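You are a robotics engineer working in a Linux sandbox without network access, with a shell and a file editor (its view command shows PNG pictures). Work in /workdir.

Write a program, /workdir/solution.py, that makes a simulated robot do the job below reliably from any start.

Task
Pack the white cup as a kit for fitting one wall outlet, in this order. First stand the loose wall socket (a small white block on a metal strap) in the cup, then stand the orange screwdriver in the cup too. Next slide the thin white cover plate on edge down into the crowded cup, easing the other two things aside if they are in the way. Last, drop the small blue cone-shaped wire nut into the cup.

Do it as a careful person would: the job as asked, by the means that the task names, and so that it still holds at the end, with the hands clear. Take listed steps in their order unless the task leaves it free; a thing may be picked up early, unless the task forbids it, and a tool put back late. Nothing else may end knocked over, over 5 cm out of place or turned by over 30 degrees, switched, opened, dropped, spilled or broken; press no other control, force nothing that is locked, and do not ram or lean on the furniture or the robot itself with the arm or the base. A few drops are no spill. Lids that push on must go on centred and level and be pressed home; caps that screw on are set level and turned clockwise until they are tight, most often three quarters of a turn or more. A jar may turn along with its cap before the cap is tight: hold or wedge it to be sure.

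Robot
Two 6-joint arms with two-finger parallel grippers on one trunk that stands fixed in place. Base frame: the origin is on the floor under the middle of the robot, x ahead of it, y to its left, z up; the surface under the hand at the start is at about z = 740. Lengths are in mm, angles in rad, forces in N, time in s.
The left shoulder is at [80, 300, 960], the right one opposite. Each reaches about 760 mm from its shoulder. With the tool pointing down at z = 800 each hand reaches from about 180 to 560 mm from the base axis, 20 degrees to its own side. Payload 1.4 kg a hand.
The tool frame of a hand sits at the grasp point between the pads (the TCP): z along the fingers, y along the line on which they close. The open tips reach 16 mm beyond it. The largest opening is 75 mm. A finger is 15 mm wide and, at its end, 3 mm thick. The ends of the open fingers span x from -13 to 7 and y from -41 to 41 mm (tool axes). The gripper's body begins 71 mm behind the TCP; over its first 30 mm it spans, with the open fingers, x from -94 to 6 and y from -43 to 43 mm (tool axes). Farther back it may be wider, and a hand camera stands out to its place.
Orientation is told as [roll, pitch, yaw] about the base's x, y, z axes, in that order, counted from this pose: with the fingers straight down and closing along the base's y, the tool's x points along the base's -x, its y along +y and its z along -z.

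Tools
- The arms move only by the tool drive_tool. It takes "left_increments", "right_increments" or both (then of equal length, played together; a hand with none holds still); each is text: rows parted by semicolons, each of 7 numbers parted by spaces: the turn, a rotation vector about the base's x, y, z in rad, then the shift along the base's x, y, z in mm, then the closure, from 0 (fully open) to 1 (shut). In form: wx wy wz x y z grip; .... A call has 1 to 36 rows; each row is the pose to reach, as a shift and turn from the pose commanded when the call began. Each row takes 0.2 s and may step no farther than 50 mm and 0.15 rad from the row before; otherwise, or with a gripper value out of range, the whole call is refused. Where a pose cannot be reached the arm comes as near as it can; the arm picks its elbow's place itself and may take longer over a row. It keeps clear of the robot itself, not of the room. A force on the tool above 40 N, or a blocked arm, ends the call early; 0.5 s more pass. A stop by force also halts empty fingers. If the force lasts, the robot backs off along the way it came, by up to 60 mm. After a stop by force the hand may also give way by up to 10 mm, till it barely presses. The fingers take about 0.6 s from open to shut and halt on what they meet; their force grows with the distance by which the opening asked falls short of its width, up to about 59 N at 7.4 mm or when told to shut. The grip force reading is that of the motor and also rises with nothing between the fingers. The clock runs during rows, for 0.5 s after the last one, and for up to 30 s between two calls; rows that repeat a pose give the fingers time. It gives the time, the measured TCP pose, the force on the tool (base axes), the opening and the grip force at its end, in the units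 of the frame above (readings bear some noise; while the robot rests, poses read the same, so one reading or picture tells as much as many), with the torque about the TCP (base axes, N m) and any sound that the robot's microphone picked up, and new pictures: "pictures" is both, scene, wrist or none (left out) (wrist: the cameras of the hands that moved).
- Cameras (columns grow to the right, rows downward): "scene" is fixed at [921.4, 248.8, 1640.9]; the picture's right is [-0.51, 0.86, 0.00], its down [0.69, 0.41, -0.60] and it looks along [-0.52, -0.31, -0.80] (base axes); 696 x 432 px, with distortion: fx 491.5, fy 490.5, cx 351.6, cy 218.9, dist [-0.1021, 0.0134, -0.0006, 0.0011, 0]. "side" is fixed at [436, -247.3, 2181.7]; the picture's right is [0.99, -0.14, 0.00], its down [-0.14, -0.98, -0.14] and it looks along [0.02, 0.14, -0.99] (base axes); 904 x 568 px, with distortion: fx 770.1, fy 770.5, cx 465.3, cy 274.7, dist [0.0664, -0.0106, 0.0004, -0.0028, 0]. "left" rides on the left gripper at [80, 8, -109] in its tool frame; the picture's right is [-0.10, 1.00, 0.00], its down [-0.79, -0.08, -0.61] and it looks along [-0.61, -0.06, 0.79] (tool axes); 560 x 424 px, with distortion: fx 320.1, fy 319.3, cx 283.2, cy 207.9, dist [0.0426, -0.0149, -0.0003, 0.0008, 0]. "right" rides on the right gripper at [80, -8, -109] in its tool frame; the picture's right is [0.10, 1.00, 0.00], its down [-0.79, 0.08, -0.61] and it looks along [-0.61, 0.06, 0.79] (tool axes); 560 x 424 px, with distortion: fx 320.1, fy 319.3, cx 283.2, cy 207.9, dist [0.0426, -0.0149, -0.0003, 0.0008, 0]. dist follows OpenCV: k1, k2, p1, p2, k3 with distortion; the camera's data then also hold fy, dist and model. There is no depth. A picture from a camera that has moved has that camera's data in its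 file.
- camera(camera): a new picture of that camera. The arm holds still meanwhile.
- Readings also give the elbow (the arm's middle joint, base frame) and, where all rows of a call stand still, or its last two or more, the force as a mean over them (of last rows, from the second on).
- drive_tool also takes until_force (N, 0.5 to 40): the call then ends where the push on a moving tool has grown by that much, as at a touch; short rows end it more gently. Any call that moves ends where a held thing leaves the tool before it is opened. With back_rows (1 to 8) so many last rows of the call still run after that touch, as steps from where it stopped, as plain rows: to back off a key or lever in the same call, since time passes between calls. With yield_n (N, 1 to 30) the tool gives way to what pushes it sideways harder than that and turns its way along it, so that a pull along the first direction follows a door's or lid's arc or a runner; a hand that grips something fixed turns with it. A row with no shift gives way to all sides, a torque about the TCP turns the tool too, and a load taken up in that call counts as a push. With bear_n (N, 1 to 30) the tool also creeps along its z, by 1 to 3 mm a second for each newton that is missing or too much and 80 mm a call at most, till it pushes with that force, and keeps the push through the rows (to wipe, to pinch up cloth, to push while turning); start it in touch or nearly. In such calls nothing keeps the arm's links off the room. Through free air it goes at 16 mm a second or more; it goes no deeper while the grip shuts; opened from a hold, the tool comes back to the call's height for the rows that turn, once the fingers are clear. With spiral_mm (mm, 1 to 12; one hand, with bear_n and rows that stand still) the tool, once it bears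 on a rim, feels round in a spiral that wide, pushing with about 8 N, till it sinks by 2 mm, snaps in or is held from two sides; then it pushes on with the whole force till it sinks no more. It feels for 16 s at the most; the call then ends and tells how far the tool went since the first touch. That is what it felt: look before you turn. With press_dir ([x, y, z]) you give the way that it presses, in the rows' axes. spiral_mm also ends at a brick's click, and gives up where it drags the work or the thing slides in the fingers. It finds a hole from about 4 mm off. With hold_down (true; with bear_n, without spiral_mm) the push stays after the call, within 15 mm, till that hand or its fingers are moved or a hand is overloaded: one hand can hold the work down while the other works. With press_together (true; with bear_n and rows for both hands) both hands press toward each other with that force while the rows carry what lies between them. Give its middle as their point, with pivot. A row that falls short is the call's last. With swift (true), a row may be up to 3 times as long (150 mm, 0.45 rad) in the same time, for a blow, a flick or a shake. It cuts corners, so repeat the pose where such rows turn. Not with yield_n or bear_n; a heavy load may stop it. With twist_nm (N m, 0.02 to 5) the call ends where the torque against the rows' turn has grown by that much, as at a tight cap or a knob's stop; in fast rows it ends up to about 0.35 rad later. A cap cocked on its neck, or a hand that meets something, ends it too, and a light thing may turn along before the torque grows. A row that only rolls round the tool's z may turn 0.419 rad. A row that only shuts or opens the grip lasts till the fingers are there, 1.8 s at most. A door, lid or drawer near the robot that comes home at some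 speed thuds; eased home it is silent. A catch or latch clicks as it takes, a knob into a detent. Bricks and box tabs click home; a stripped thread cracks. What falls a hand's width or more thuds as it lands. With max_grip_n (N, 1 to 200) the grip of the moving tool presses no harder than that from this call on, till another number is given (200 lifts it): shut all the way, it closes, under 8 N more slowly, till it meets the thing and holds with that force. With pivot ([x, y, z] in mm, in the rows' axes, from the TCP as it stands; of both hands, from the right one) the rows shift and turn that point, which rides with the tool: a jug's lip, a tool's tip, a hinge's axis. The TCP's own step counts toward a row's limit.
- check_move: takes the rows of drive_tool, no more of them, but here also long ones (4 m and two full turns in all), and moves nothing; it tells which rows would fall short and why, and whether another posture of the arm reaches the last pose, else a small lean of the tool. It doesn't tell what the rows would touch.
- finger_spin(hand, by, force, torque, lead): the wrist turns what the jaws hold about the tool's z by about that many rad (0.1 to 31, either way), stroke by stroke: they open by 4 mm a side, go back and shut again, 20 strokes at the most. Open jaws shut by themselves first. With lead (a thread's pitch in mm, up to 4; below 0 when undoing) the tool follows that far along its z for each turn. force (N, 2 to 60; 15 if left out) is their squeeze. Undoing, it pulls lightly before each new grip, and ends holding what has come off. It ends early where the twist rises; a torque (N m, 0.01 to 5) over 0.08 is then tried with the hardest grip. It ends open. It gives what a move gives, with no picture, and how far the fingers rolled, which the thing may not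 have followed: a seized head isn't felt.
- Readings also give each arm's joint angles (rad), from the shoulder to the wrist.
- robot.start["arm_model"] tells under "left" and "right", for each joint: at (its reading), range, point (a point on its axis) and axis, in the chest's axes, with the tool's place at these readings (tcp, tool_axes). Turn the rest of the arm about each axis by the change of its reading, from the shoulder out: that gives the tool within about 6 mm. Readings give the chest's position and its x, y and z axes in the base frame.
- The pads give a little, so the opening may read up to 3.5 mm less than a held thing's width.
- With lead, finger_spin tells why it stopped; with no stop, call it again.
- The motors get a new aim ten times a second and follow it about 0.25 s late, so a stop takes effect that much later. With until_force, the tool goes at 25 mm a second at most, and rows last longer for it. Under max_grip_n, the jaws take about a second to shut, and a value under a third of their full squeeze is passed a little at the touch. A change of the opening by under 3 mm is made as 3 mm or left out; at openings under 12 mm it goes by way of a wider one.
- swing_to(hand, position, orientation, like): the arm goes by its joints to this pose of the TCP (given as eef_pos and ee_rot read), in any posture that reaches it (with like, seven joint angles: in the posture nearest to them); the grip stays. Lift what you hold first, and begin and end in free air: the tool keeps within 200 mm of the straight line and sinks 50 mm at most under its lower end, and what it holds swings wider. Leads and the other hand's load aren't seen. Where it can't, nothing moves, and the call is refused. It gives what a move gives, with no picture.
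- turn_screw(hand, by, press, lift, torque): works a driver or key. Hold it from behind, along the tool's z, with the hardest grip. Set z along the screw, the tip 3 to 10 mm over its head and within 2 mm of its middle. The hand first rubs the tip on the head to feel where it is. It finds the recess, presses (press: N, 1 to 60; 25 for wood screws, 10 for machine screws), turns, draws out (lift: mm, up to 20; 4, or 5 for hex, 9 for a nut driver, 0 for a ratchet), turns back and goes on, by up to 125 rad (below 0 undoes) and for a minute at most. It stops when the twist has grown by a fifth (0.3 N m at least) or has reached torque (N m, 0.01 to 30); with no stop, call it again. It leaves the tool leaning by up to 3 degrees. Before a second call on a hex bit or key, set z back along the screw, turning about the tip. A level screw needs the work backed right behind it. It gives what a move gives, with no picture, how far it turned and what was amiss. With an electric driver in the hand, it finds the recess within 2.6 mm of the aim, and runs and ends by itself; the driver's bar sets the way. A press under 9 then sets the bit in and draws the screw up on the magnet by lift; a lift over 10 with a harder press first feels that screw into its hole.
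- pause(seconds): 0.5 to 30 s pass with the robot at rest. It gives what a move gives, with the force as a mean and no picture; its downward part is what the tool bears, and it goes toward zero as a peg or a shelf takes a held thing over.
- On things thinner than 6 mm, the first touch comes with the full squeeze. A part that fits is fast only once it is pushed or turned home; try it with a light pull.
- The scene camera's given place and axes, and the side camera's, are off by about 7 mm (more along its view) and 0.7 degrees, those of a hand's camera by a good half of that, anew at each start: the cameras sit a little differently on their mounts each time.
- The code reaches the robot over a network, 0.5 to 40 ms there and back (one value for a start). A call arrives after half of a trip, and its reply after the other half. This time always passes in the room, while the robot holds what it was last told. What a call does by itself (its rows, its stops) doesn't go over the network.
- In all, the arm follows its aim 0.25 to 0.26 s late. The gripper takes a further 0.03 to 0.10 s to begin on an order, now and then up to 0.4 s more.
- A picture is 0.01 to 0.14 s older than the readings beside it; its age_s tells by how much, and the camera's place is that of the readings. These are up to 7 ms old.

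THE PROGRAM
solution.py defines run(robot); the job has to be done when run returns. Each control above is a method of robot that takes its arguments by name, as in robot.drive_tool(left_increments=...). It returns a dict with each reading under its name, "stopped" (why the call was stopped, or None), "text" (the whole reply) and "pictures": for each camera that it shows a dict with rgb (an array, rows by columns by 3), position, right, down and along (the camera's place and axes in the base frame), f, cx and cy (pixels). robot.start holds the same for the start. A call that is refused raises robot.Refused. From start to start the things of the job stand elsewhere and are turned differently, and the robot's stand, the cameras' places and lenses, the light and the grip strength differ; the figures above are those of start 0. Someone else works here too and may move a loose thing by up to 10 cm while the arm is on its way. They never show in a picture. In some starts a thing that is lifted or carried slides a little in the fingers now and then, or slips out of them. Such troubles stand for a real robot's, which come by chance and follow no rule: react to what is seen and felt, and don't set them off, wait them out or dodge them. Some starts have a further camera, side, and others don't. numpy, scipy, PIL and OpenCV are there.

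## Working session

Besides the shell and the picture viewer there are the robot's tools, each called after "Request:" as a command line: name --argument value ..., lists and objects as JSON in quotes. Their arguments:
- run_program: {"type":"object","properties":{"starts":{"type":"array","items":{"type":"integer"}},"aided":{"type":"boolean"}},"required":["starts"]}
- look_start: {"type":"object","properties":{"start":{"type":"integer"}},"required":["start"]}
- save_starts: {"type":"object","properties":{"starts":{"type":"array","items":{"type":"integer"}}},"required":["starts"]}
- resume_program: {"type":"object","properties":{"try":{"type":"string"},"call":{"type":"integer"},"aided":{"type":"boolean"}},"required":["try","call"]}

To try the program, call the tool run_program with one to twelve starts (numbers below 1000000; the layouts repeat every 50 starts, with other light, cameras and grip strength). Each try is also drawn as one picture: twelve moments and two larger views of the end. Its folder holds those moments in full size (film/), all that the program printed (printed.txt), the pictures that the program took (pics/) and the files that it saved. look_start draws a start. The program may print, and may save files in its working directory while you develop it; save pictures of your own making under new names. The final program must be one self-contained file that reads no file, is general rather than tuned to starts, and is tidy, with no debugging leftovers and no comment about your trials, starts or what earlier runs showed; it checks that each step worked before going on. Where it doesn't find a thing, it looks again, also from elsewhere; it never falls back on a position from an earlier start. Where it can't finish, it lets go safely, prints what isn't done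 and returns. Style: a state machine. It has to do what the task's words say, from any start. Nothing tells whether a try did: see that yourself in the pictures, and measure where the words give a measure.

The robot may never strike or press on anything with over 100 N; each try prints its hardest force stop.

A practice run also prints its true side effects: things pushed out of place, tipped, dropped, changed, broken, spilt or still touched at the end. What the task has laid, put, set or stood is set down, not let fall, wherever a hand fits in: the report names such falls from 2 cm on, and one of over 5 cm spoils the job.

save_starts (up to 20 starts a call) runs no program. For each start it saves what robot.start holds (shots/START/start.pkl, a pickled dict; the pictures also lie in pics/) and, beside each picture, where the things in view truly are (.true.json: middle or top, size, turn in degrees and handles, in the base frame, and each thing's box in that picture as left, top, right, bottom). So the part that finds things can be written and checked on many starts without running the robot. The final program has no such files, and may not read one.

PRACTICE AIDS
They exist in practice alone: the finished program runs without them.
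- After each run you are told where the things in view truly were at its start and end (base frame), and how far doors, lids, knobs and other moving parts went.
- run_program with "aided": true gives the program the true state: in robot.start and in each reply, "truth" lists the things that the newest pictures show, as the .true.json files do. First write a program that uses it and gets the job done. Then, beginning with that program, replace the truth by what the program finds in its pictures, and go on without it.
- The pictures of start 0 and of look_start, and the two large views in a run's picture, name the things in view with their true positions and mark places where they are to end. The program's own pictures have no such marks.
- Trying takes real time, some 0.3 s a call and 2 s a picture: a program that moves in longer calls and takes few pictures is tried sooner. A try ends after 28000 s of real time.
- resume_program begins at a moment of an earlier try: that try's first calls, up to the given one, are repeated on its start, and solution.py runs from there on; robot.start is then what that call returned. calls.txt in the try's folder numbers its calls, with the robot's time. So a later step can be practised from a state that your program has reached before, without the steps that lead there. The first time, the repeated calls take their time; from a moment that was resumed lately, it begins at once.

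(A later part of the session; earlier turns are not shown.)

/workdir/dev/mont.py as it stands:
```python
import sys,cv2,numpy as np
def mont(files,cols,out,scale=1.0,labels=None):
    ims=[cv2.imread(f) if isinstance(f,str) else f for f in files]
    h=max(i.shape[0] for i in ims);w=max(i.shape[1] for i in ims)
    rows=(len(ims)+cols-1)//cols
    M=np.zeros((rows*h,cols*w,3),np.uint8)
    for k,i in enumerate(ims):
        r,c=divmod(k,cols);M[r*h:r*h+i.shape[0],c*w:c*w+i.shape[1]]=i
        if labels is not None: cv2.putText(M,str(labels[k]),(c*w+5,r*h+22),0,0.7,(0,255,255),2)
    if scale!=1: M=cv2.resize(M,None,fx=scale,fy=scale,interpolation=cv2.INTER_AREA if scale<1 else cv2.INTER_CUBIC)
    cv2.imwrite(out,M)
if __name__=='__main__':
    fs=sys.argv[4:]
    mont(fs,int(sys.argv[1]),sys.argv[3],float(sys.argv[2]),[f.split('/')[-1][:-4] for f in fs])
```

View /workdir/runs/017_start22/film.png

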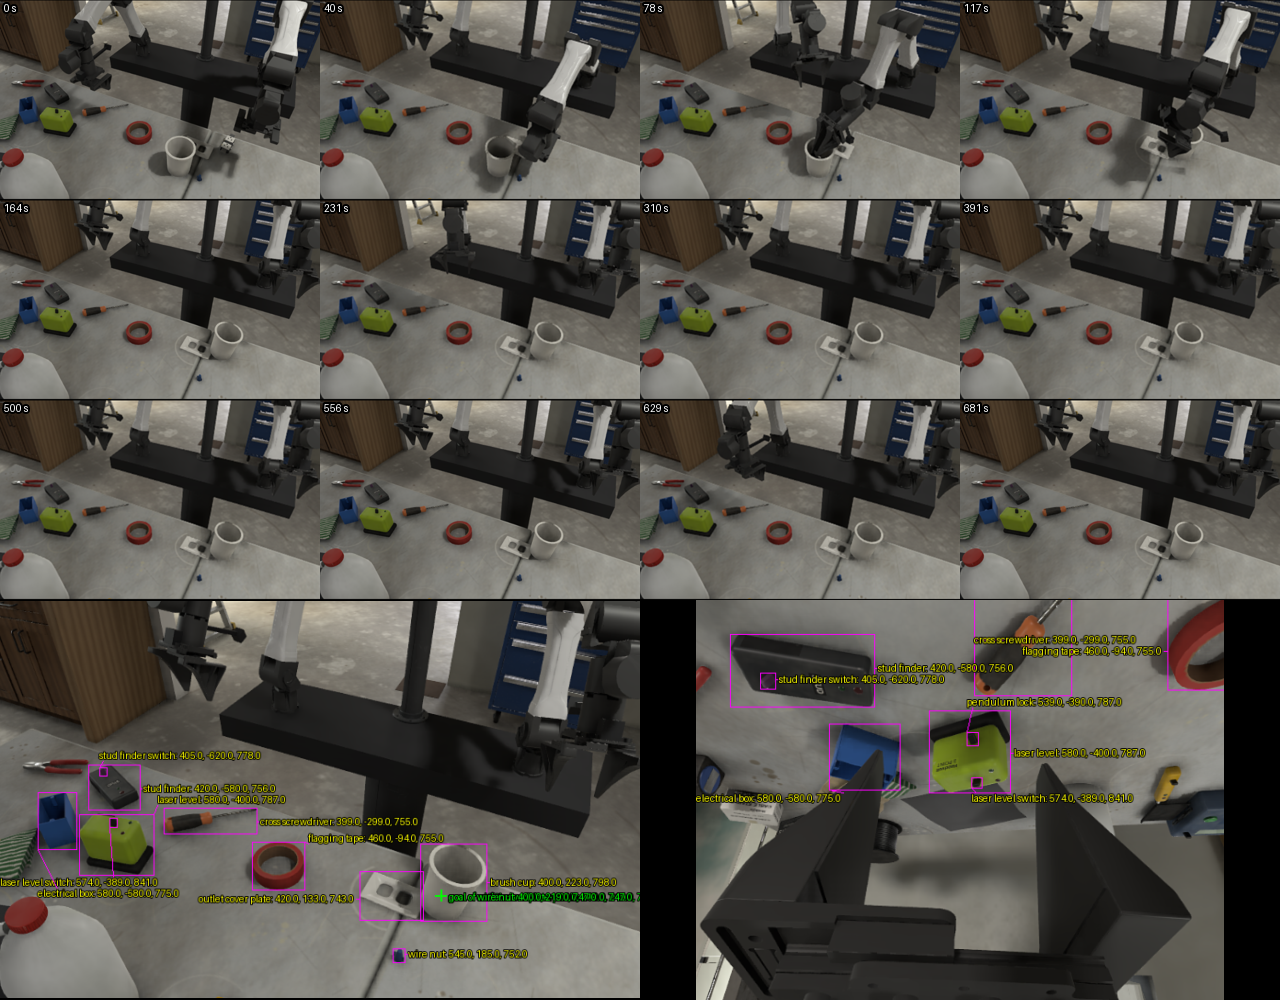

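```bash
cd /workdir; cat dev/seq.py; cat dev/x_common.py; cat dev/x3.py; sed -n 25,100p runs/017_start22/calls.txt | cut -c1-200
```

```text
"""seq.py RUN a b names: truth per call, in the cup's frame (or base with -b)"""
exec(open('/workdir/dev/rl.py').read())
run,a,b=sys.argv[1],int(sys.argv[2]),int(sys.argv[3]);names=[n for n in sys.argv[4:] if n!='-b'];base='-b' in sys.argv
R=Run(run);off=min(k[0] for k in R.S);f=R.state(a+off)[1]['facing']
for i in range(a,b+1):
    k,kw,r=R.L[i];T={}
    for t in r.get('truth') or []:
        c=t.get('centre',t.get('top'))
        if not(TN.get(t['name'])=='nut' and 753.5<c[2]<757 and c[0]>590 and c[1]>240): T[TN.get(t['name'])]=t
    c=R.truth(i,'cup');cp=c.get('top',c.get('centre'));C=Pose() if base else Pose([*cp[:2],FLOOR],about_z(f)).inverse();o='%d %.1fs %s cup %s'%(i,r['clock'] if 'clock' in r else 0,k[:3]+('L' if 'left_increments' in kw else ''),np.array(cp).astype(int))
    if k=='drive_tool':
        s='left' if 'left_increments' in kw else 'right';o+=' op %.0f tcp %s f %s'%(r[s+'_opening'],(C@r[s+'_eef_pos']).round().astype(int),np.round(r[s+'_ft_force']).astype(int))
        if 'heard' in r['text']: o+=' '+re.search('heard[^\n]*',r['text']).group()
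    for n in names:
        if n in T: o+=' | %s %s y%d t%s'%(n[:3],(C@T[n]['centre']).round().astype(int),T[n]['yaw'],T[n].get('tilt'))+(' h%s'%(C@T[n]['handles'][0]).round().astype(int) if T[n].get('handles') and n=='screwdriver' else '')
    print(o)


# ===== practice only =====
import pickle, os
np.set_printoptions(precision=1, suppress=True, linewidth=200)
TN={'wash cup':'cup','brush cup':'cup','unfitted wall receptacle':'socket','cross screwdriver':'screwdriver','outlet cover plate':'plate','wire nut':'nut'}
import io
class PK(pickle.Pickler):
    def persistent_id(s,o): return o.__name__ if isinstance(o,type) and globals().get(o.__name__) is o else None
class UP_(pickle.Unpickler):
    def persistent_load(s,n): return globals()[n]
def dumps(o): f=io.BytesIO();PK(f).dump(o);return f.getvalue()
def loads(b): return UP_(io.BytesIO(b)).load()
class Spy:
    def __init__(s,robot):
        s.rb=robot;s.start=robot.start;s.Refused=robot.Refused;s.log=[('start',{},robot.start)];s.T={};s.raw={};s.note(robot.start);s.last=robot.start
    def note(s,r):
        for t in r.get('truth') or []:
            if t['name'] not in TN: continue
            c=t.get('centre',t.get('top'));n=TN[t['name']]
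            if n=='nut' and 753.5<c[2]<757 and c[0]>590 and c[1]>240 and t.get('tilt',0)<2: continue
            s.raw[n]=t;s.T[n]=Pose([c[0],c[1],RIM if n=='cup' else c[2]],about_z((t['yaw']+(90 if n in('plate','socket') else 0))*DEG))
    def __getattr__(s,k):
        def f(**kw):
            r=getattr(s.rb,k)(**kw);s.log.append((k,kw,r));s.note(r)
            if 'clock' in r: s.last=r
            if r.get('stopped'): print('   STOP',len(s.log)-1,r['stopped'])
            return r
        return f
    def tell(s,tag,*names):
        s.camera(camera='side' if 'side' in s.start['pictures'] else 'scene')
        if not s.raw: return
        for n in names:
            t=s.raw[n];c=np.array(t.get('centre',t.get('top')))
            print('   T',tag,n,c if n=='cup' else c-np.r_[s.T['cup'].p[:2],0],'yaw',t['yaw'],'tilt',t.get('tilt'),t.get('foot_top_z'))
    snaps={}
    def snap(s,job,k):
        H={n:{a:b for a,b in h.__dict__.items() if a not in('robot','picture')} for n,h in job.hands.items()}
        J={a:b for a,b in job.__dict__.items() if a not in('robot','hands','left','right') and not callable(b)}
        o=job.bench.__dict__.pop('observe',None)
        s.snaps[len(s.log)-1+s.base,k]=dumps((k,J,H,s.T,s.raw,{n:{a:(b.shape if a=='rgb' else b) for a,b in h.picture.items()} for n,h in job.hands.items()},list(s.start['pictures'])))
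        if o: job.bench.observe=o
    base=0
    def save(s): pickle.dump(s.log,open('log.pkl','wb'));pickle.dump(s.snaps,open('snaps.pkl','wb'))

SNAP=None
def restore(cls,spy):
    import base64
    spy.base,data=SNAP;k,J,H,spy.T,spy.raw,P,cams=loads(base64.b64decode(data))
    job=cls.__new__(cls);job.__dict__.update(J);job.robot=spy;job.hands={};spy.start=dict(spy.start,pictures=dict.fromkeys(cams))
    for n,d in H.items():
        h=job.hands[n]=Hand.__new__(Hand);h.__dict__.update(d);h.robot=spy;h.picture=dict(P[n],rgb=np.zeros(P[n]['rgb'],np.uint8))
    job.left,job.right=job.hands['left'],job.hands['right'];job.first=k
    return job

STATES='begin find_cup locate choose approach grasp shift hand_over carry align stand_socket stand_screwdriver slide_plate ease_aside drop_nut inspect recover finish survey'.split()
LOGF=open('trace.txt','w');say=print
def print(*a):
    say(*a,file=LOGF,flush=True)
    if str(a[0]).startswith(('Setback','Not in','The cup','   STOP')): say(*a)
class TJob(Job):
    def run(s):
        spy=s.robot
        for k in [k for k in dir(Job) if k in STATES]:
            def w(f=getattr(s,k),k=k):
                print('%3d %5.0fs %s %s'%(len(spy.log)-1+spy.base,spy.last.get('clock',0),k,s.todo[0] if s.todo else ''));spy.snap(s,k);return f()
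            setattr(s,k,w)
        o=s.bench.observe
        def obs(name,seen,side,read):
            pre=seen.pose.p-s.bench.pose(name).p;ok=o(name,seen,side,read)
            print('      #%d see %s %.2f/%.2f'%(len(spy.log)-1,name,seen.score,seen.share),'' if ok else 'REJECTED','pre',pre,'err',(s.bench.pose(name).p-spy.T[name].p)[:2] if name in spy.T else '');return ok
        s.bench.observe=obs
        if hasattr(s,'first'): s.begin=getattr(s,s.__dict__.pop('first'))
        Job.run(s)
    def sight(s,hand,view,name,radius):
        ok=Job.sight(s,hand,view,name,radius)
        if not ok:
            e=s.bench.pose(name);print('      #%d MISS'%(len(s.robot.log)-1),name,radius,['%.2f'%x.score for x in find(view,name,np.array([e.p[:2]-radius,e.p[:2]+radius]),e)[:2]])
        return ok
    def incup(s,*names):
        spy=s.robot
        if not spy.raw: return ''
        c=spy.raw['cup'];C=Pose([*spy.T['cup'].p[:2],FLOOR],about_z(s.facing));out='cup err %s %s'%((s.cup_frame().inverse()@C.p*-1)[:2],'z%d'%c['top'][2] if c.get('top',[0,0,744])[2]>744 else '')
        for n in names:
            t=spy.raw[n];c=C.inverse()@np.array(t.get('centre',t.get('top')));out+=' | %s %s t%s'%(n[:3],c.round().astype(int),t.get('tilt'))
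            if n=='screwdriver' and t.get('handles'): d=C.inverse()@np.array(t['handles'][0]);out+=' h%s b%.0f'%(d.round().astype(int),math.degrees(bearing(d-c)))
        return out
    def inhand(s,h,name,P):
        t=s.robot.raw.get(name);o='est c %s slant %.1f'%(P.p,math.degrees(math.atan2(P.R[0,0],P.R[2,0])))
        if t:
            c=h.pose.inverse()@np.array(t.get('centre',t.get('top')));o+=' TRUE c %s'%c
            if name=='screwdriver' and t.get('handles'): d=c-h.pose.inverse()@np.array(t['handles'][0]);o+=' slant %.1f'%math.degrees(math.atan2(d[0],d[2]))
            else: o+=' tilt %s est %.0f'%(t.get('tilt'),math.degrees(math.acos((h.pose@P).R[2,2])))
        return o
    def trace(s,tag,*a):
        spy=s.robot;n='      #%d '%(len(spy.log)-1)+tag
        if tag=='load':
            t=a[0].load.pose.twist_to(a[1].pose);print(n,'%.2f/%.2f still %.2f'%(a[1].score,a[1].share,a[2].score),t[:3],np.degrees(t[3:]),s.inhand(a[0],a[0].load.name,a[1].pose))
        elif tag=='meet':
            t=a[2].twist_to(a[1].pose);print(n,'%.2f/%.2f'%(a[1].score,a[1].share),t[:3],np.degrees(t[3:]),s.inhand(a[0],'screwdriver',a[1].pose))
        elif tag=='watch':
            t=(a[2]@a[0].load.pose).twist_to(a[1].pose);C=a[1].pose
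            print(n,'%.2f/%.2f'%(a[1].score,a[1].share),t[:3],np.degrees(t[3:]),'mid',C.p,'lean %.1f'%math.degrees(-C.R[0,0]),s.incup(a[0].load.name))
        elif tag=='choose': print(n,'%.2f'%a[0],s.pick and (s.pick.side,s.pick.grasp.p.round(),round(math.degrees(math.acos(s.pick.grasp.R[0,2])))),s.spot and s.spot.p)
        elif tag in('at grasp','shifted'): print(n,'off',a[1].R.T@(a[0].pose.p-a[1].p),'z %.1f'%(a[0].pose.p-a[1].p)[2],spy.last[a[0].side+'_ft_force'])
        elif tag=='gripped': print(n,a[0].opening,spy.last[a[0].side+'_finger_force'])
        elif tag=='inspect': print(n,s.incup(*[m for m in ORDER if m not in s.todo]))
        elif tag=='note': print(n,*a)
        else:
            h=a[0];L=h.load;C=s.cup_frame().inverse()@h.pose@L.pose
            print(n,'foot',(C@FOOT[L.name]).round().astype(int),'mid',C.p.round().astype(int),s.incup(*[m for m in ORDER if m not in s.todo[1:]][::-1]))
def run(robot):
    spy=Spy(robot)
    try: (restore(TJob,spy) if SNAP else TJob(spy)).run()
    except Exception:
        import traceback;print(traceback.format_exc());raise
    finally: spy.save()
25 52.5 s drive_tool
26 52.5 s camera
27 53.8 s drive_tool
28 54.5 s drive_tool
29 55.2 s drive_tool
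30 56.7 s drive_tool
31 58.7 s drive_tool
32 59.4 s drive_tool
33 61.3 s drive_tool
34 62.0 s drive_tool
35 63.1 s drive_tool
36 64.9 s drive_tool
37 66.0 s drive_tool
38 68.3 s drive_tool
39 69.2 s drive_tool
40 71.2 s drive_tool
41 72.1 s drive_tool
42 73.2 s drive_tool
43 74.8 s drive_tool
44 75.9 s drive_tool
45 78.2 s drive_tool
46 79.2 s drive_tool
47 79.9 s drive_tool
48 81.8 s drive_tool
49 82.5 s drive_tool
50 83.7 s drive_tool
51 85.7 s drive_tool
52 87.0 s drive_tool
53 89.5 s drive_tool
54 90.5 s drive_tool
55 92.4 s drive_tool
56 93.1 s drive_tool
57 94.2 s drive_tool
58 95.7 s drive_tool
59 96.6 s drive_tool
60 98.9 s drive_tool
61 99.8 s drive_tool
62 100.2 s drive_tool
63 102.1 s drive_tool
64 103.2 s drive_tool
65 104.6 s drive_tool
66 109.8 s drive_tool
67 113.9 s drive_tool
68 113.9 s camera
69 117.3 s drive_tool
70 117.3 s camera
71 122.0 s drive_tool
72 122.0 s camera
73 123.6 s camera
74 129.3 s drive_tool
75 129.3 s camera
76 134.7 s drive_tool
77 134.7 s camera
78 138.4 s drive_tool
79 138.5 s camera
80 142.6 s drive_tool
81 142.6 s camera
82 145.3 s drive_tool
83 145.3 s camera
84 150.3 s drive_tool
85 153.3 s drive_tool
86 153.3 s camera
87 156.5 s drive_tool
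88 156.5 s camera
89 158.6 s drive_tool
90 159.9 s drive_tool
91 163.7 s drive_tool
92 163.7 s camera
93 165.2 s camera
94 170.8 s drive_tool
95 170.8 s camera
96 176.1 s drive_tool
97 176.1 s camera
98 179.7 s drive_tool
99 179.8 s camera
100 184.0 s drive_tool
```

```bash
cd /workdir; cat dev/rl.py; python3 dev/seq.py 017_start22 1 40 socket
```

```text
"""helpers to read practice logs"""
import sys,pickle;sys.path.insert(0,'/workdir/dev')
exec(open('/workdir/dev/sol.py').read());exec(open('/workdir/dev/x_common.py').read())
from mont import mont
def overlay(pic,v,rows,pad=25,size=420,dots=True,box=None):
    px,n=v.edges(rows);a=v.agreement(rows,px,n,v.field(0));sh=v.shows(rows[:,:3])
    h,w=pic['rgb'].shape[:2]
    lo=np.clip(px.min(0)-pad,0,[w-20,h-20]).astype(int);hi=np.clip(px.max(0)+pad,lo+20,[w,h]).astype(int)
    if box: lo,hi=np.array(box[:2]),np.array(box[2:])
    im=(255*(pic['rgb'][lo[1]:hi[1],lo[0]:hi[0],::-1]/255)**.7).astype(np.uint8);k=size/max(im.shape[:2])
    im=cv2.resize(im,None,fx=k,fy=k,interpolation=cv2.INTER_CUBIC)
    for p,s,q in zip((px-lo+.5)*k-.5,a,sh):
        if dots: cv2.circle(im,(int(round(p[0])),int(round(p[1]))),1,(255,0,0) if not q else (0,220,0) if s>.4 else (0,200,255) if s>-.2 else (0,0,255),-1)
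    return im
def rdp(r,s):
    a,p,y=r[s+'_ee_rot'];return Pose(r[s+'_eef_pos'],about_z(y)@about_y(p)@about_x(a)@FINGERS_DOWN)
class Run:
    def __init__(s,name):
        s.name=name;s.L=pickle.load(open('/workdir/runs/%s/log.pkl'%name,'rb'));s.S=pickle.load(open('/workdir/runs/%s/snaps.pkl'%name,'rb'));s.T=open('/workdir/runs/%s/trace.txt'%name).read().split('\n')
    def state(s,i):
        k=[k for k in s.S if k[0]<=i][-1];return loads(s.S[k])
    def hand(s,side,i):
        _,J,H,*_=s.state(i);h=Hand.__new__(Hand);h.__dict__.update(H[side]);h.bench=J['bench'];h.J=J
        for k,kw,r in s.L[:i+1]:
            if k=='drive_tool': h.take_readings(r)
            if k=='camera' and kw['camera']==side: h.picture=r['pictures'][side];h.read=camera_pose(h.picture)@h.given_mount.inverse()
        return h
    def truth(s,i,name):
        for k,kw,r in s.L[i::-1]:
            for t in r.get('truth') or []:
                c=t.get('centre',t.get('top'))
                if TN.get(t['name'])==name and not(name=='nut' and 753.5<c[2]<757 and c[0]>590 and c[1]>240): return t
    def calls(s,tag):
        return [int(l.split()[0][1:]) for l in s.T if l.strip().startswith('#') and l.split()[1]==tag]
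    def name_at(s,i): return s.state(i)[1]['todo'][0]
1 56.7s driL cup [530 104 744] op 17 tcp [ 10   6 164] f [-2  0  3] | soc [  9   1 132] y-117 t90
2 58.7s driL cup [530 104 744] op 17 tcp [16  6 97] f [-4  2  2] | soc [14  1 64] y-117 t88
3 59.4s driL cup [530 104 744] op 17 tcp [ 17   6 100] f [ 3 -1 -4] | soc [16  1 66] y-117 t88
4 61.3s driL cup [530 104 744] op 17 tcp [23  4 85] f [ 2 -1  1] | soc [21  1 52] y-117 t87
5 62.0s driL cup [530 104 744] op 17 tcp [23  4 86] f [1 0 0] | soc [21  1 52] y-117 t87
6 63.1s driL cup [530 104 744] op 18 tcp [23  5 86] f [-1  1 -1] | soc [21  1 52] y-117 t87
7 64.9s driL cup [531 104 744] op 19 tcp [24  4 88] f [ 3  0 -2] | soc [22  1 52] y-117 t87
8 66.0s driL cup [531 104 744] op 30 tcp [24  4 88] f [0 0 0] | soc [22  0 52] y-117 t86
9 68.3s driL cup [532 104 744] op 17 tcp [23  4 88] f [0 0 0] | soc [21  0 52] y-118 t86
10 69.2s driL cup [532 104 744] op 17 tcp [ 14   5 100] f [ 3 -2 -3] | soc [12  1 64] y-118 t86
11 71.2s driL cup [532 104 744] op 17 tcp [21  6 88] f [-1 -1  4] | soc [18  0 52] y-118 t86
12 72.1s driL cup [532 104 744] op 17 tcp [22  6 89] f [ 2 -1  0] | soc [19  1 52] y-118 t86
13 73.2s driL cup [532 104 744] op 18 tcp [21  6 88] f [-2  0  0] | soc [19  2 52] y-118 t86
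14 74.8s driL cup [532 104 744] op 21 tcp [23  6 90] f [-1  1 -1] | soc [21  0 51] y-116 t84
15 75.9s driL cup [532 104 744] op 30 tcp [23  6 90] f [-1  0 -1] | soc [21  0 51] y-116 t84
16 78.2s driL cup [533 104 744] op 17 tcp [22  6 90] f [0 0 0] | soc [19  2 51] y-116 t84
17 79.2s driL cup [533 104 744] op 17 tcp [ 13   5 101] f [ 6 -2 -4] | soc [10  0 62] y-116 t83
18 79.9s driL cup [533 104 744] op 17 tcp [11  5 98] f [ 2 -1 -5] | soc [ 8  0 59] y-116 t82
19 81.8s driL cup [533 104 744] op 17 tcp [19  4 90] f [-2  1  3] | soc [16  1 51] y-116 t82
20 82.5s driL cup [533 104 744] op 17 tcp [19  4 90] f [ 1  0 -2] | soc [16  1 51] y-116 t82
21 83.7s driL cup [533 104 744] op 18 tcp [19  4 90] f [ 0  1 -2] | soc [16  1 51] y-116 t82
22 85.7s driL cup [534 104 744] op 22 tcp [19  4 90] f [ 0 -1 -1] | soc [18 -1 50] y-117 t79
23 87.0s driL cup [534 104 744] op 30 tcp [19  4 90] f [ 0  2 -1] | soc [18 -1 50] y-117 t79
24 89.5s driL cup [534 104 744] op 17 tcp [19  4 90] f [ 0  0 -1] | soc [18  1 50] y-114 t80
25 90.5s driL cup [534 104 744] op 17 tcp [ 10   5 100] f [ 2 -3 -4] | soc [ 9  0 59] y-114 t78
26 92.4s driL cup [534 104 744] op 17 tcp [18  4 90] f [-1  2  3] | soc [16  0 50] y-114 t78
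27 93.1s driL cup [534 104 744] op 17 tcp [18  3 90] f [ 2 -1 -2] | soc [16  0 50] y-114 t78
28 94.2s driL cup [534 104 744] op 18 tcp [18  3 90] f [-3  2  0] | soc [16  0 50] y-114 t78
29 95.7s driL cup [534 104 744] op 19 tcp [18  3 90] f [-1  1 -1] | soc [17 -1 49] y-114 t76
30 96.6s driL cup [534 104 744] op 30 tcp [18  3 91] f [-1  0  0] | soc [17 -1 49] y-114 t76
31 98.9s driL cup [535 104 744] op 17 tcp [17  2 91] f [0 1 0] | soc [16 -1 49] y-114 t76
32 99.8s driL cup [536 104 744] op 18 tcp [  9   5 100] f [ 3 -2 -3] | soc [14  0 48] y-114 t72
33 100.2s driL cup [535 104 744] op 6 tcp [ 10   5 100] f [-1  0 -1] | soc [ 5 -1 36] y-118 t49
34 102.1s driL cup [546 107 746] op 74 tcp [  3  -3 103] f [ 0 -1  0] | soc [ 4 -2 38] y-123 t48
35 103.2s driL cup [535 112 754] op 74 tcp [  8  -5 112] f [ 1  1 -1] | soc [ 6 -3 46] y-124 t46
36 104.6s dri cup [535 112 754] op 75 tcp [-115 -160  239] f [ 0 -1  1] | soc [ 6 -3 46] y-124 t46
37 109.8s dri cup [535 112 755] op 75 tcp [ -29 -537  268] f [4 0 1] | soc [ 7 -3 47] y-124 t46
38 113.9s driL cup [400 219 747] op 75 tcp [ 76 -60 136] f [0 0 2] | soc [ 3  2 39] y-114 t51
39 0.0s cam cup [400 219 747] | soc [ 3  2 39] y-114 t51
40 117.3s driL cup [400 219 747] op 75 tcp [106  23 138] f [-7  0  0] | soc [ 3  2 39] y-114 t51
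```

```bash
cd /workdir; cat dev/src/01_geometry.py dev/src/02_shapes.py
```

```text
"""Pack a cup with a wall socket, a screwdriver, a cover plate and a wire nut.

Things are found by fitting their outlines to the camera pictures. Each fit also refines a model
of the arm's own errors, so that the hands go where the things truly are. The left hand packs the
cup; the right hand fetches the screwdriver and hands it over. The socket and the screwdriver are
leant against the cup's far wall, the plate goes down across the middle, and the nut drops into
the near half. The job is a state machine (class Job). Lengths are in mm, angles in rad.
"""
import copy
import itertools
import math
import re

import cv2
import numpy as np

TABLE = 740.0
RIM = TABLE + 110.0
FLOOR = TABLE + 4.0
UP = np.array([0.0, 0.0, 1.0])
DEG = math.pi / 180
SIDES = {'left': 1, 'right': -1}


class Trouble(Exception):
    """A step did not work."""


# ------------------------------------------------------------------------------------ geometry

def turn(vector):
    return cv2.Rodrigues(np.array(vector, float))[0]


def turn_vector(rotation):
    return cv2.Rodrigues(np.array(rotation, float))[0].ravel()


def about_x(angle):
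    return turn([angle, 0, 0])


def about_y(angle):
    return turn([0, angle, 0])


def about_z(angle):
    return turn([0, 0, angle])


def norm(vector):
    return float(np.linalg.norm(vector))


def heading(angle):
    return np.array([math.cos(angle), math.sin(angle), 0.0])


def bearing(vector):
    return math.atan2(vector[1], vector[0])


def lattice(xs, ys, zs):
    return np.array(list(itertools.product(xs, ys, zs)), float)


def skew(v):
    return np.array([[0, -v[2], v[1]], [v[2], 0, -v[0]], [-v[1], v[0], 0]])


class Pose:
    """A place p and axes R (as columns). A twist is a shift and a turn about p, in outer axes."""

    def __init__(self, p=(0, 0, 0), R=np.eye(3)):
        self.p = np.array(p, float)
        self.R = np.array(R, float)

    def __matmul__(self, other):
        if isinstance(other, Pose):
            return Pose(self.p + self.R @ other.p, self.R @ other.R)
        return np.asarray(other, float) @ self.R.T + self.p

    def __add__(self, shift):
        return Pose(self.p + shift, self.R)

    def __sub__(self, shift):
        return Pose(self.p - shift, self.R)

    def inverse(self):
        return Pose(-self.p @ self.R, self.R.T)

    def twisted(self, twist):
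        return Pose(self.p + twist[:3], turn(twist[3:]) @ self.R)

    def twist_to(self, other):
        return np.r_[other.p - self.p, turn_vector(other.R @ self.R.T)]

    def turned_about(self, point, rotation):
        return Pose(point + rotation @ (self.p - point), rotation @ self.R)


def line(start, end, step, angle):
    """Even steps from one pose to another, none over this length and angle."""
    twist = start.twist_to(end)
    count = max(1, math.ceil(max(norm(twist[:3]) / step, norm(twist[3:]) / angle)))
    return [start.twisted(twist * k / count) for k in range(1, count + 1)]


def carry_twist(origin, point):
    """The matrix that restates a twist about origin as one about point."""
    matrix = np.eye(6)
    matrix[:3, 3:] = -skew(point - origin)
    return matrix


FINGERS_DOWN = np.diag([-1.0, 1.0, -1.0])


def tool_axes(yaw, pitch=0.0):
    """Fingers that close level, pitched from straight down toward the heading yaw."""
    return about_z(yaw) @ about_y(-pitch) @ FINGERS_DOWN


# ---------------------------------------------------------------------------------- kinematics

JOINT_RANGE = np.array([[-2.583, 3.019], [-1.536, 2.059], [0.035, 3.054],
                        [-1.536, 1.536], [0.035, 3.107], [-2.059, 2.059]])
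UPPER_ARM = 264.0
FOREARM = math.hypot(245, 60)
FOREARM_BEND = math.atan2(60, 245)
SQUARE_POSTURE = np.array([0, 0, math.pi / 2, 0, math.pi / 2, 0])
SQUARE_AXES = np.array([[0.0, 0, 1], [0, 1, 0], [-1, 0, 0]])


def shoulder(side):
    return np.array([60.0, 300.0 * SIDES[side], 919.0])


def outward(side, point):
    """The heading from an arm's first joint to a point."""
    return bearing(point - shoulder(side))


def forward(side, joints):
    """The tool's pose at these joint angles, with each joint's place and axis."""
    s = SIDES[side]
    points = np.array([[60, 0, 919], [80, 0, 960], [80, 0, 1224], [325, 0, 1284], [399, 0, 1284],
                       [434.3, 0, 1284], [565.3, 0, 1240]]) + [0, 300 * s, 0]
    axes = np.array([[0, 0, -s], [0, 1, 0], [0, 1, 0], [0, 1, 0], [0, 0, -s], [-s, 0, 0]], float)
    tool = SQUARE_AXES
    for i, change in enumerate(joints - SQUARE_POSTURE):
        rotation = turn(axes[i] * change)
        points[i + 1:] = (points[i + 1:] - points[i]) @ rotation.T + points[i]
        axes[i + 1:] = axes[i + 1:] @ rotation.T
        tool = rotation @ tool
    return Pose(points[6], tool), points[:6], axes


def inverse(side, pose):
    """Joint angles for a pose, and their least distance from a limit (below 0: out of reach)."""
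    s = SIDES[side]
    wrist = pose @ [-44, 0, -166.3] - shoulder(side)
    azimuth = bearing(wrist)
    local = about_z(-azimuth) @ pose.R
    pitch = math.atan2(-local[2, 2], local[0, 2])
    yaw = math.asin(max(-1.0, min(1.0, local[1, 2])))
    out = math.hypot(wrist[0], wrist[1]) - 20 - 74 * math.cos(pitch)
    up = wrist[2] - 41 + 74 * math.sin(pitch)
    cosine = (out * out + up * up - UPPER_ARM ** 2 - FOREARM ** 2) / (2 * UPPER_ARM * FOREARM)
    elbow = math.acos(max(-1.0, min(1.0, cosine)))
    lift = math.atan2(up, out) + math.atan2(FOREARM * math.sin(elbow),
                                            UPPER_ARM + FOREARM * math.cos(elbow))
    bend = math.remainder(pitch + lift - elbow - FOREARM_BEND, 2 * math.pi)
    rest = (about_y(pitch) @ about_z(yaw) @ SQUARE_AXES).T @ local
    joints = np.array([-s * azimuth, math.pi / 2 - lift, elbow + FOREARM_BEND, bend,
                       math.pi / 2 - s * yaw, -s * bearing(rest[:, 0])])
    if abs(cosine) > 1:
        return joints, 1 - abs(cosine)
    return joints, min(elbow / 2, (joints - JOINT_RANGE[:, 0]).min(),
                       (JOINT_RANGE[:, 1] - joints).min())


def jacobian(tool, points, axes):
    return np.vstack([np.cross(axes, tool.p - points).T, axes.T])


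def droop(tool, points, axes):
    """How far each joint gives under the arm's weight, up to a common factor."""
    weights = [((points[1] + points[2]) / 2, 1.2), ((points[2] + points[3]) / 2, 1.0),
               (points[4], 0.45), (points[5], 0.35), (tool @ [-20, 0, -70], 0.7)]
    torques = [sum(np.cross(at - points[j], -UP * mass) for at, mass in weights[j - 1:]) @ axes[j]
               for j in range(1, 6)]
    return np.r_[0, torques] * [0, 1, 1, 4, 4, 4] * 0.00981 * DEG


# -------------------------------------------------------------------------------------- shapes
# An outline is an array of rows: point (3), tangent (3), sign, plane. The sign tells whether the
# picture's plane is higher to the left of the tangent (1) or to its right (-1), or how likely so.
# A long thing's x runs along it, toward the end that goes down into the cup.

LIGHT, WARMTH, GREEN = range(3)


def stroke(start, end, count, sign, plane=LIGHT):
    start, end = np.array(start, float), np.array(end, float)
    points = start + np.outer((np.arange(count) + 0.5) / count, end - start)
    tangent = (end - start) / norm(end - start)
    return np.c_[points, np.tile([*tangent, sign, plane], (count, 1))]


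def arc(centre, radius, start, end, count, sign, plane=LIGHT):
    angles = start + (end - start) * (np.arange(count) + 0.5) / count
    cos, sin, zero = np.cos(angles), np.sin(angles), np.zeros(count)
    return np.c_[np.c_[cos, sin, zero] * radius + centre, -sin, cos, zero, zero + sign, zero + plane]


def placed(outline, pose):
    return np.c_[pose @ outline[:, :3], outline[:, 3:6] @ pose.R.T, outline[:, 6:]]


def rounded_box(centre, length, width, radius, sign, spacing):
    parts = []
    for k in range(4):
        a, b = (length / 2, width / 2) if k % 2 == 0 else (width / 2, length / 2)
        side = stroke([a, radius - b, 0], [a, b - radius, 0],
                      max(2, round(2 * (b - radius) / spacing)), sign)
        corner = arc([a - radius, b - radius, 0], radius, 0, math.pi / 2,
                     int(1.5 * radius / spacing), sign)
        parts.append(placed(np.vstack([side, corner]), Pose(centre, about_z(k * math.pi / 2))))
    return np.vstack(parts)


def flanks(low, high, eye, count, sign, plane=LIGHT):
    """Both flanks of a cone about z, given as (z, radius) at its ends, as the eye sees them."""
    parts = []
    for s in (1, -1):
        angle = bearing(eye) + s * math.acos(min(1.0, low[1] / norm(eye[:2])))
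        ends = [heading(angle) * radius + UP * z for z, radius in (low, high)]
        parts.append(stroke(*ends[::s], count, sign, plane))
    return np.vstack(parts)


def collar(z, radius, eye, count, sign, plane=LIGHT):
    """The part of a circle about z that faces the eye; its left is toward +z."""
    return arc(UP * z, radius, bearing(eye) - 1.0, bearing(eye) + 1.0, count, sign, plane)


def dome(z, radius, eye, start, end, count):
    """A part of the edge of an orange ball on z; angles count from the side toward -z."""
    sight = (eye - UP * z) / norm(eye - UP * z)
    across = np.cross(UP, sight) / norm(np.cross(UP, sight))
    return placed(arc([0, 0, 0], radius, start, end, count, 1, WARMTH),
                  Pose(UP * z, np.c_[np.cross(across, sight), across, sight]))


Z_ALONG_X = Pose(R=about_y(math.pi / 2))
PLATE_EDGES = np.vstack([rounded_box([0, 0, 0.7], 114, 70, 3, 1, 5.5)]
                        + [rounded_box([x, 0, 1.5], 27, 32, 10, -1, 5) for x in (-19.5, 19.5)])
SOCKET_FACES = np.vstack([rounded_box([x, 0, 11.3], 27.7, 32.6, 3, 1, 3.5) for x in (-19.3, 19.3)])
SOCKET_STRAP = np.vstack([stroke([38 * s, y, 7.2], [51 * s, y, 7.2], 3, 0)
                          for s in (1, -1) for y in (9, -9)]
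                         + [stroke([x, -8, 7.2], [x, 8, 7.2], 4, 0) for x in (52, -52)])
CUP_RIM = np.vstack([arc([0, 0, 0], 41.0, 0, 2 * math.pi, 40, -0.6),
                     arc([0, 0, 0], 49.0, 0, 2 * math.pi, 40, 0.4)])


def plate_outline(eye):
    return PLATE_EDGES


def socket_outline(eye):
    return np.vstack([SOCKET_FACES, SOCKET_STRAP])


def cup_outline(eye):
    return np.vstack([CUP_RIM, flanks((-104, 39.8), (-20, 43.6), eye, 12, 0),
                      collar(-5.7, 49.0, eye, 12, 0), collar(-110, 39.0, eye, 8, 0)])


def driver_outline(eye):
    eye = Z_ALONG_X.inverse() @ eye
    return placed(np.vstack([
        dome(-86.5, 15.8, eye, -0.7, 0.7, 5), flanks((-94, 15.2), (-87, 16.4), eye, 2, 1, WARMTH),
        collar(-86, 16.3, eye, 6, -1, WARMTH), flanks((-83, 16.4), (-52, 16.4), eye, 8, -1),
        flanks((-50, 16.3), (-25, 13.4), eye, 7, -1), collar(-22, 13.0, eye, 6, 1, WARMTH),
        flanks((-18, 12.4), (-5, 13.3), eye, 4, 1, WARMTH), dome(-7, 13.5, eye, 1.75, 2.45, 3),
        dome(-7, 13.5, eye, -2.45, -1.75, 3), flanks((12, 2.8), (85, 2.8), eye, 6, 0),
        flanks((90, 2.8), (99, 2.6), eye, 3, -1)]), Z_ALONG_X)


def finger_outline(opening):
    parts = []
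    for s in (1, -1):
        tip, knee, root, inner_tip, inner_root = np.array(
            [[7.5, 1.6, 12.5], [7.8, 6.1, -14], [8, 23, -56], [-4.2, -0.7, 12], [-46, 0.5, -35]]
        ) * [1, s, 1] + [0, s * opening / 2, 0]
        parts += [stroke(tip, knee, 8, s), stroke(knee, root, 14, s),
                  stroke(inner_tip, inner_root, 14, -s)]
    return np.vstack(parts)


def gripper_hulls(opening):
    """Convex parts that together cover what a hand's camera sees of its own gripper."""
    finger = np.array([[8, 1.6, 14], [8, 6, -14], [8, 25, -56], [8, 25, -70], [-60, 0, -50],
                       [-4, -0.6, 13], [7, -0.2, 14]])
    rail = np.array([[x, y, z] for x, z in ((8, -62), (-50, -56), (8, -100)) for y in (-60, 60)])
    return [rail] + [finger * [1, s, 1] + [0, s * opening / 2, 0] for s in (1, -1)]


class Shape:
    """What is known of a thing: its outline, how it rests, and how much room it takes."""

    def __init__(self, outline, height, half, proof, pattern=None, repeat=None):
        self.outline = outline      # as seen from a point in the thing's own axes
        self.height = height        # of its origin when it rests on the table
        self.half = np.array(half)  # half its length and width, and its top over the table
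        self.proof = proof          # the least score of a sighting that is believed
        self.pattern = pattern      # the level part of the outline, to search by
        self.repeat = repeat        # the turn after which it looks the same


SHAPES = {
    'cup': Shape(cup_outline, RIM, (49, 49, 110), 0.45, CUP_RIM, 1e-3),
    'socket': Shape(socket_outline, TABLE + 12.3, (52, 19, 25), 0.58, SOCKET_FACES, math.pi),
    'plate': Shape(plate_outline, TABLE + 3, (57, 35, 6), 0.56, PLATE_EDGES, math.pi),
    'screwdriver': Shape(driver_outline, TABLE + 15, (102, 17, 32), 0.55, repeat=2 * math.pi),
    'nut': Shape(None, TABLE + 11, (12, 12, 25), 0.4),
}


class Clutter:
    """A thing to keep off: its colour, the corners of what has that colour, and its bulk."""

    def __init__(self, colour, corners, yaws, bulk):
        self.colour, self.corners, self.yaws = colour, corners, yaws
        self.bulk = bulk            # parts, as half length, half width, border and height


CLUTTER = {
    'laser level': Clutter('green', np.vstack([lattice((-51, 51), (-29, 29), (12,)),
                                               lattice((-45, 45), (-24, 24), (93,))]),
                           np.arange(0, 180, 45) * DEG,
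                           [(47, 24, 6, 96), (30, 30, 9, 60), (54, 29, 6, 14), (8, 0, 14, 108)]),
    'tape': Clutter('red', np.vstack([arc(UP * z, 50, 0, 2 * math.pi, 16, 0)[:, :3]
                                      for z in (0, 30)]), (0,), [(0, 0, 51, 31)]),
}
```

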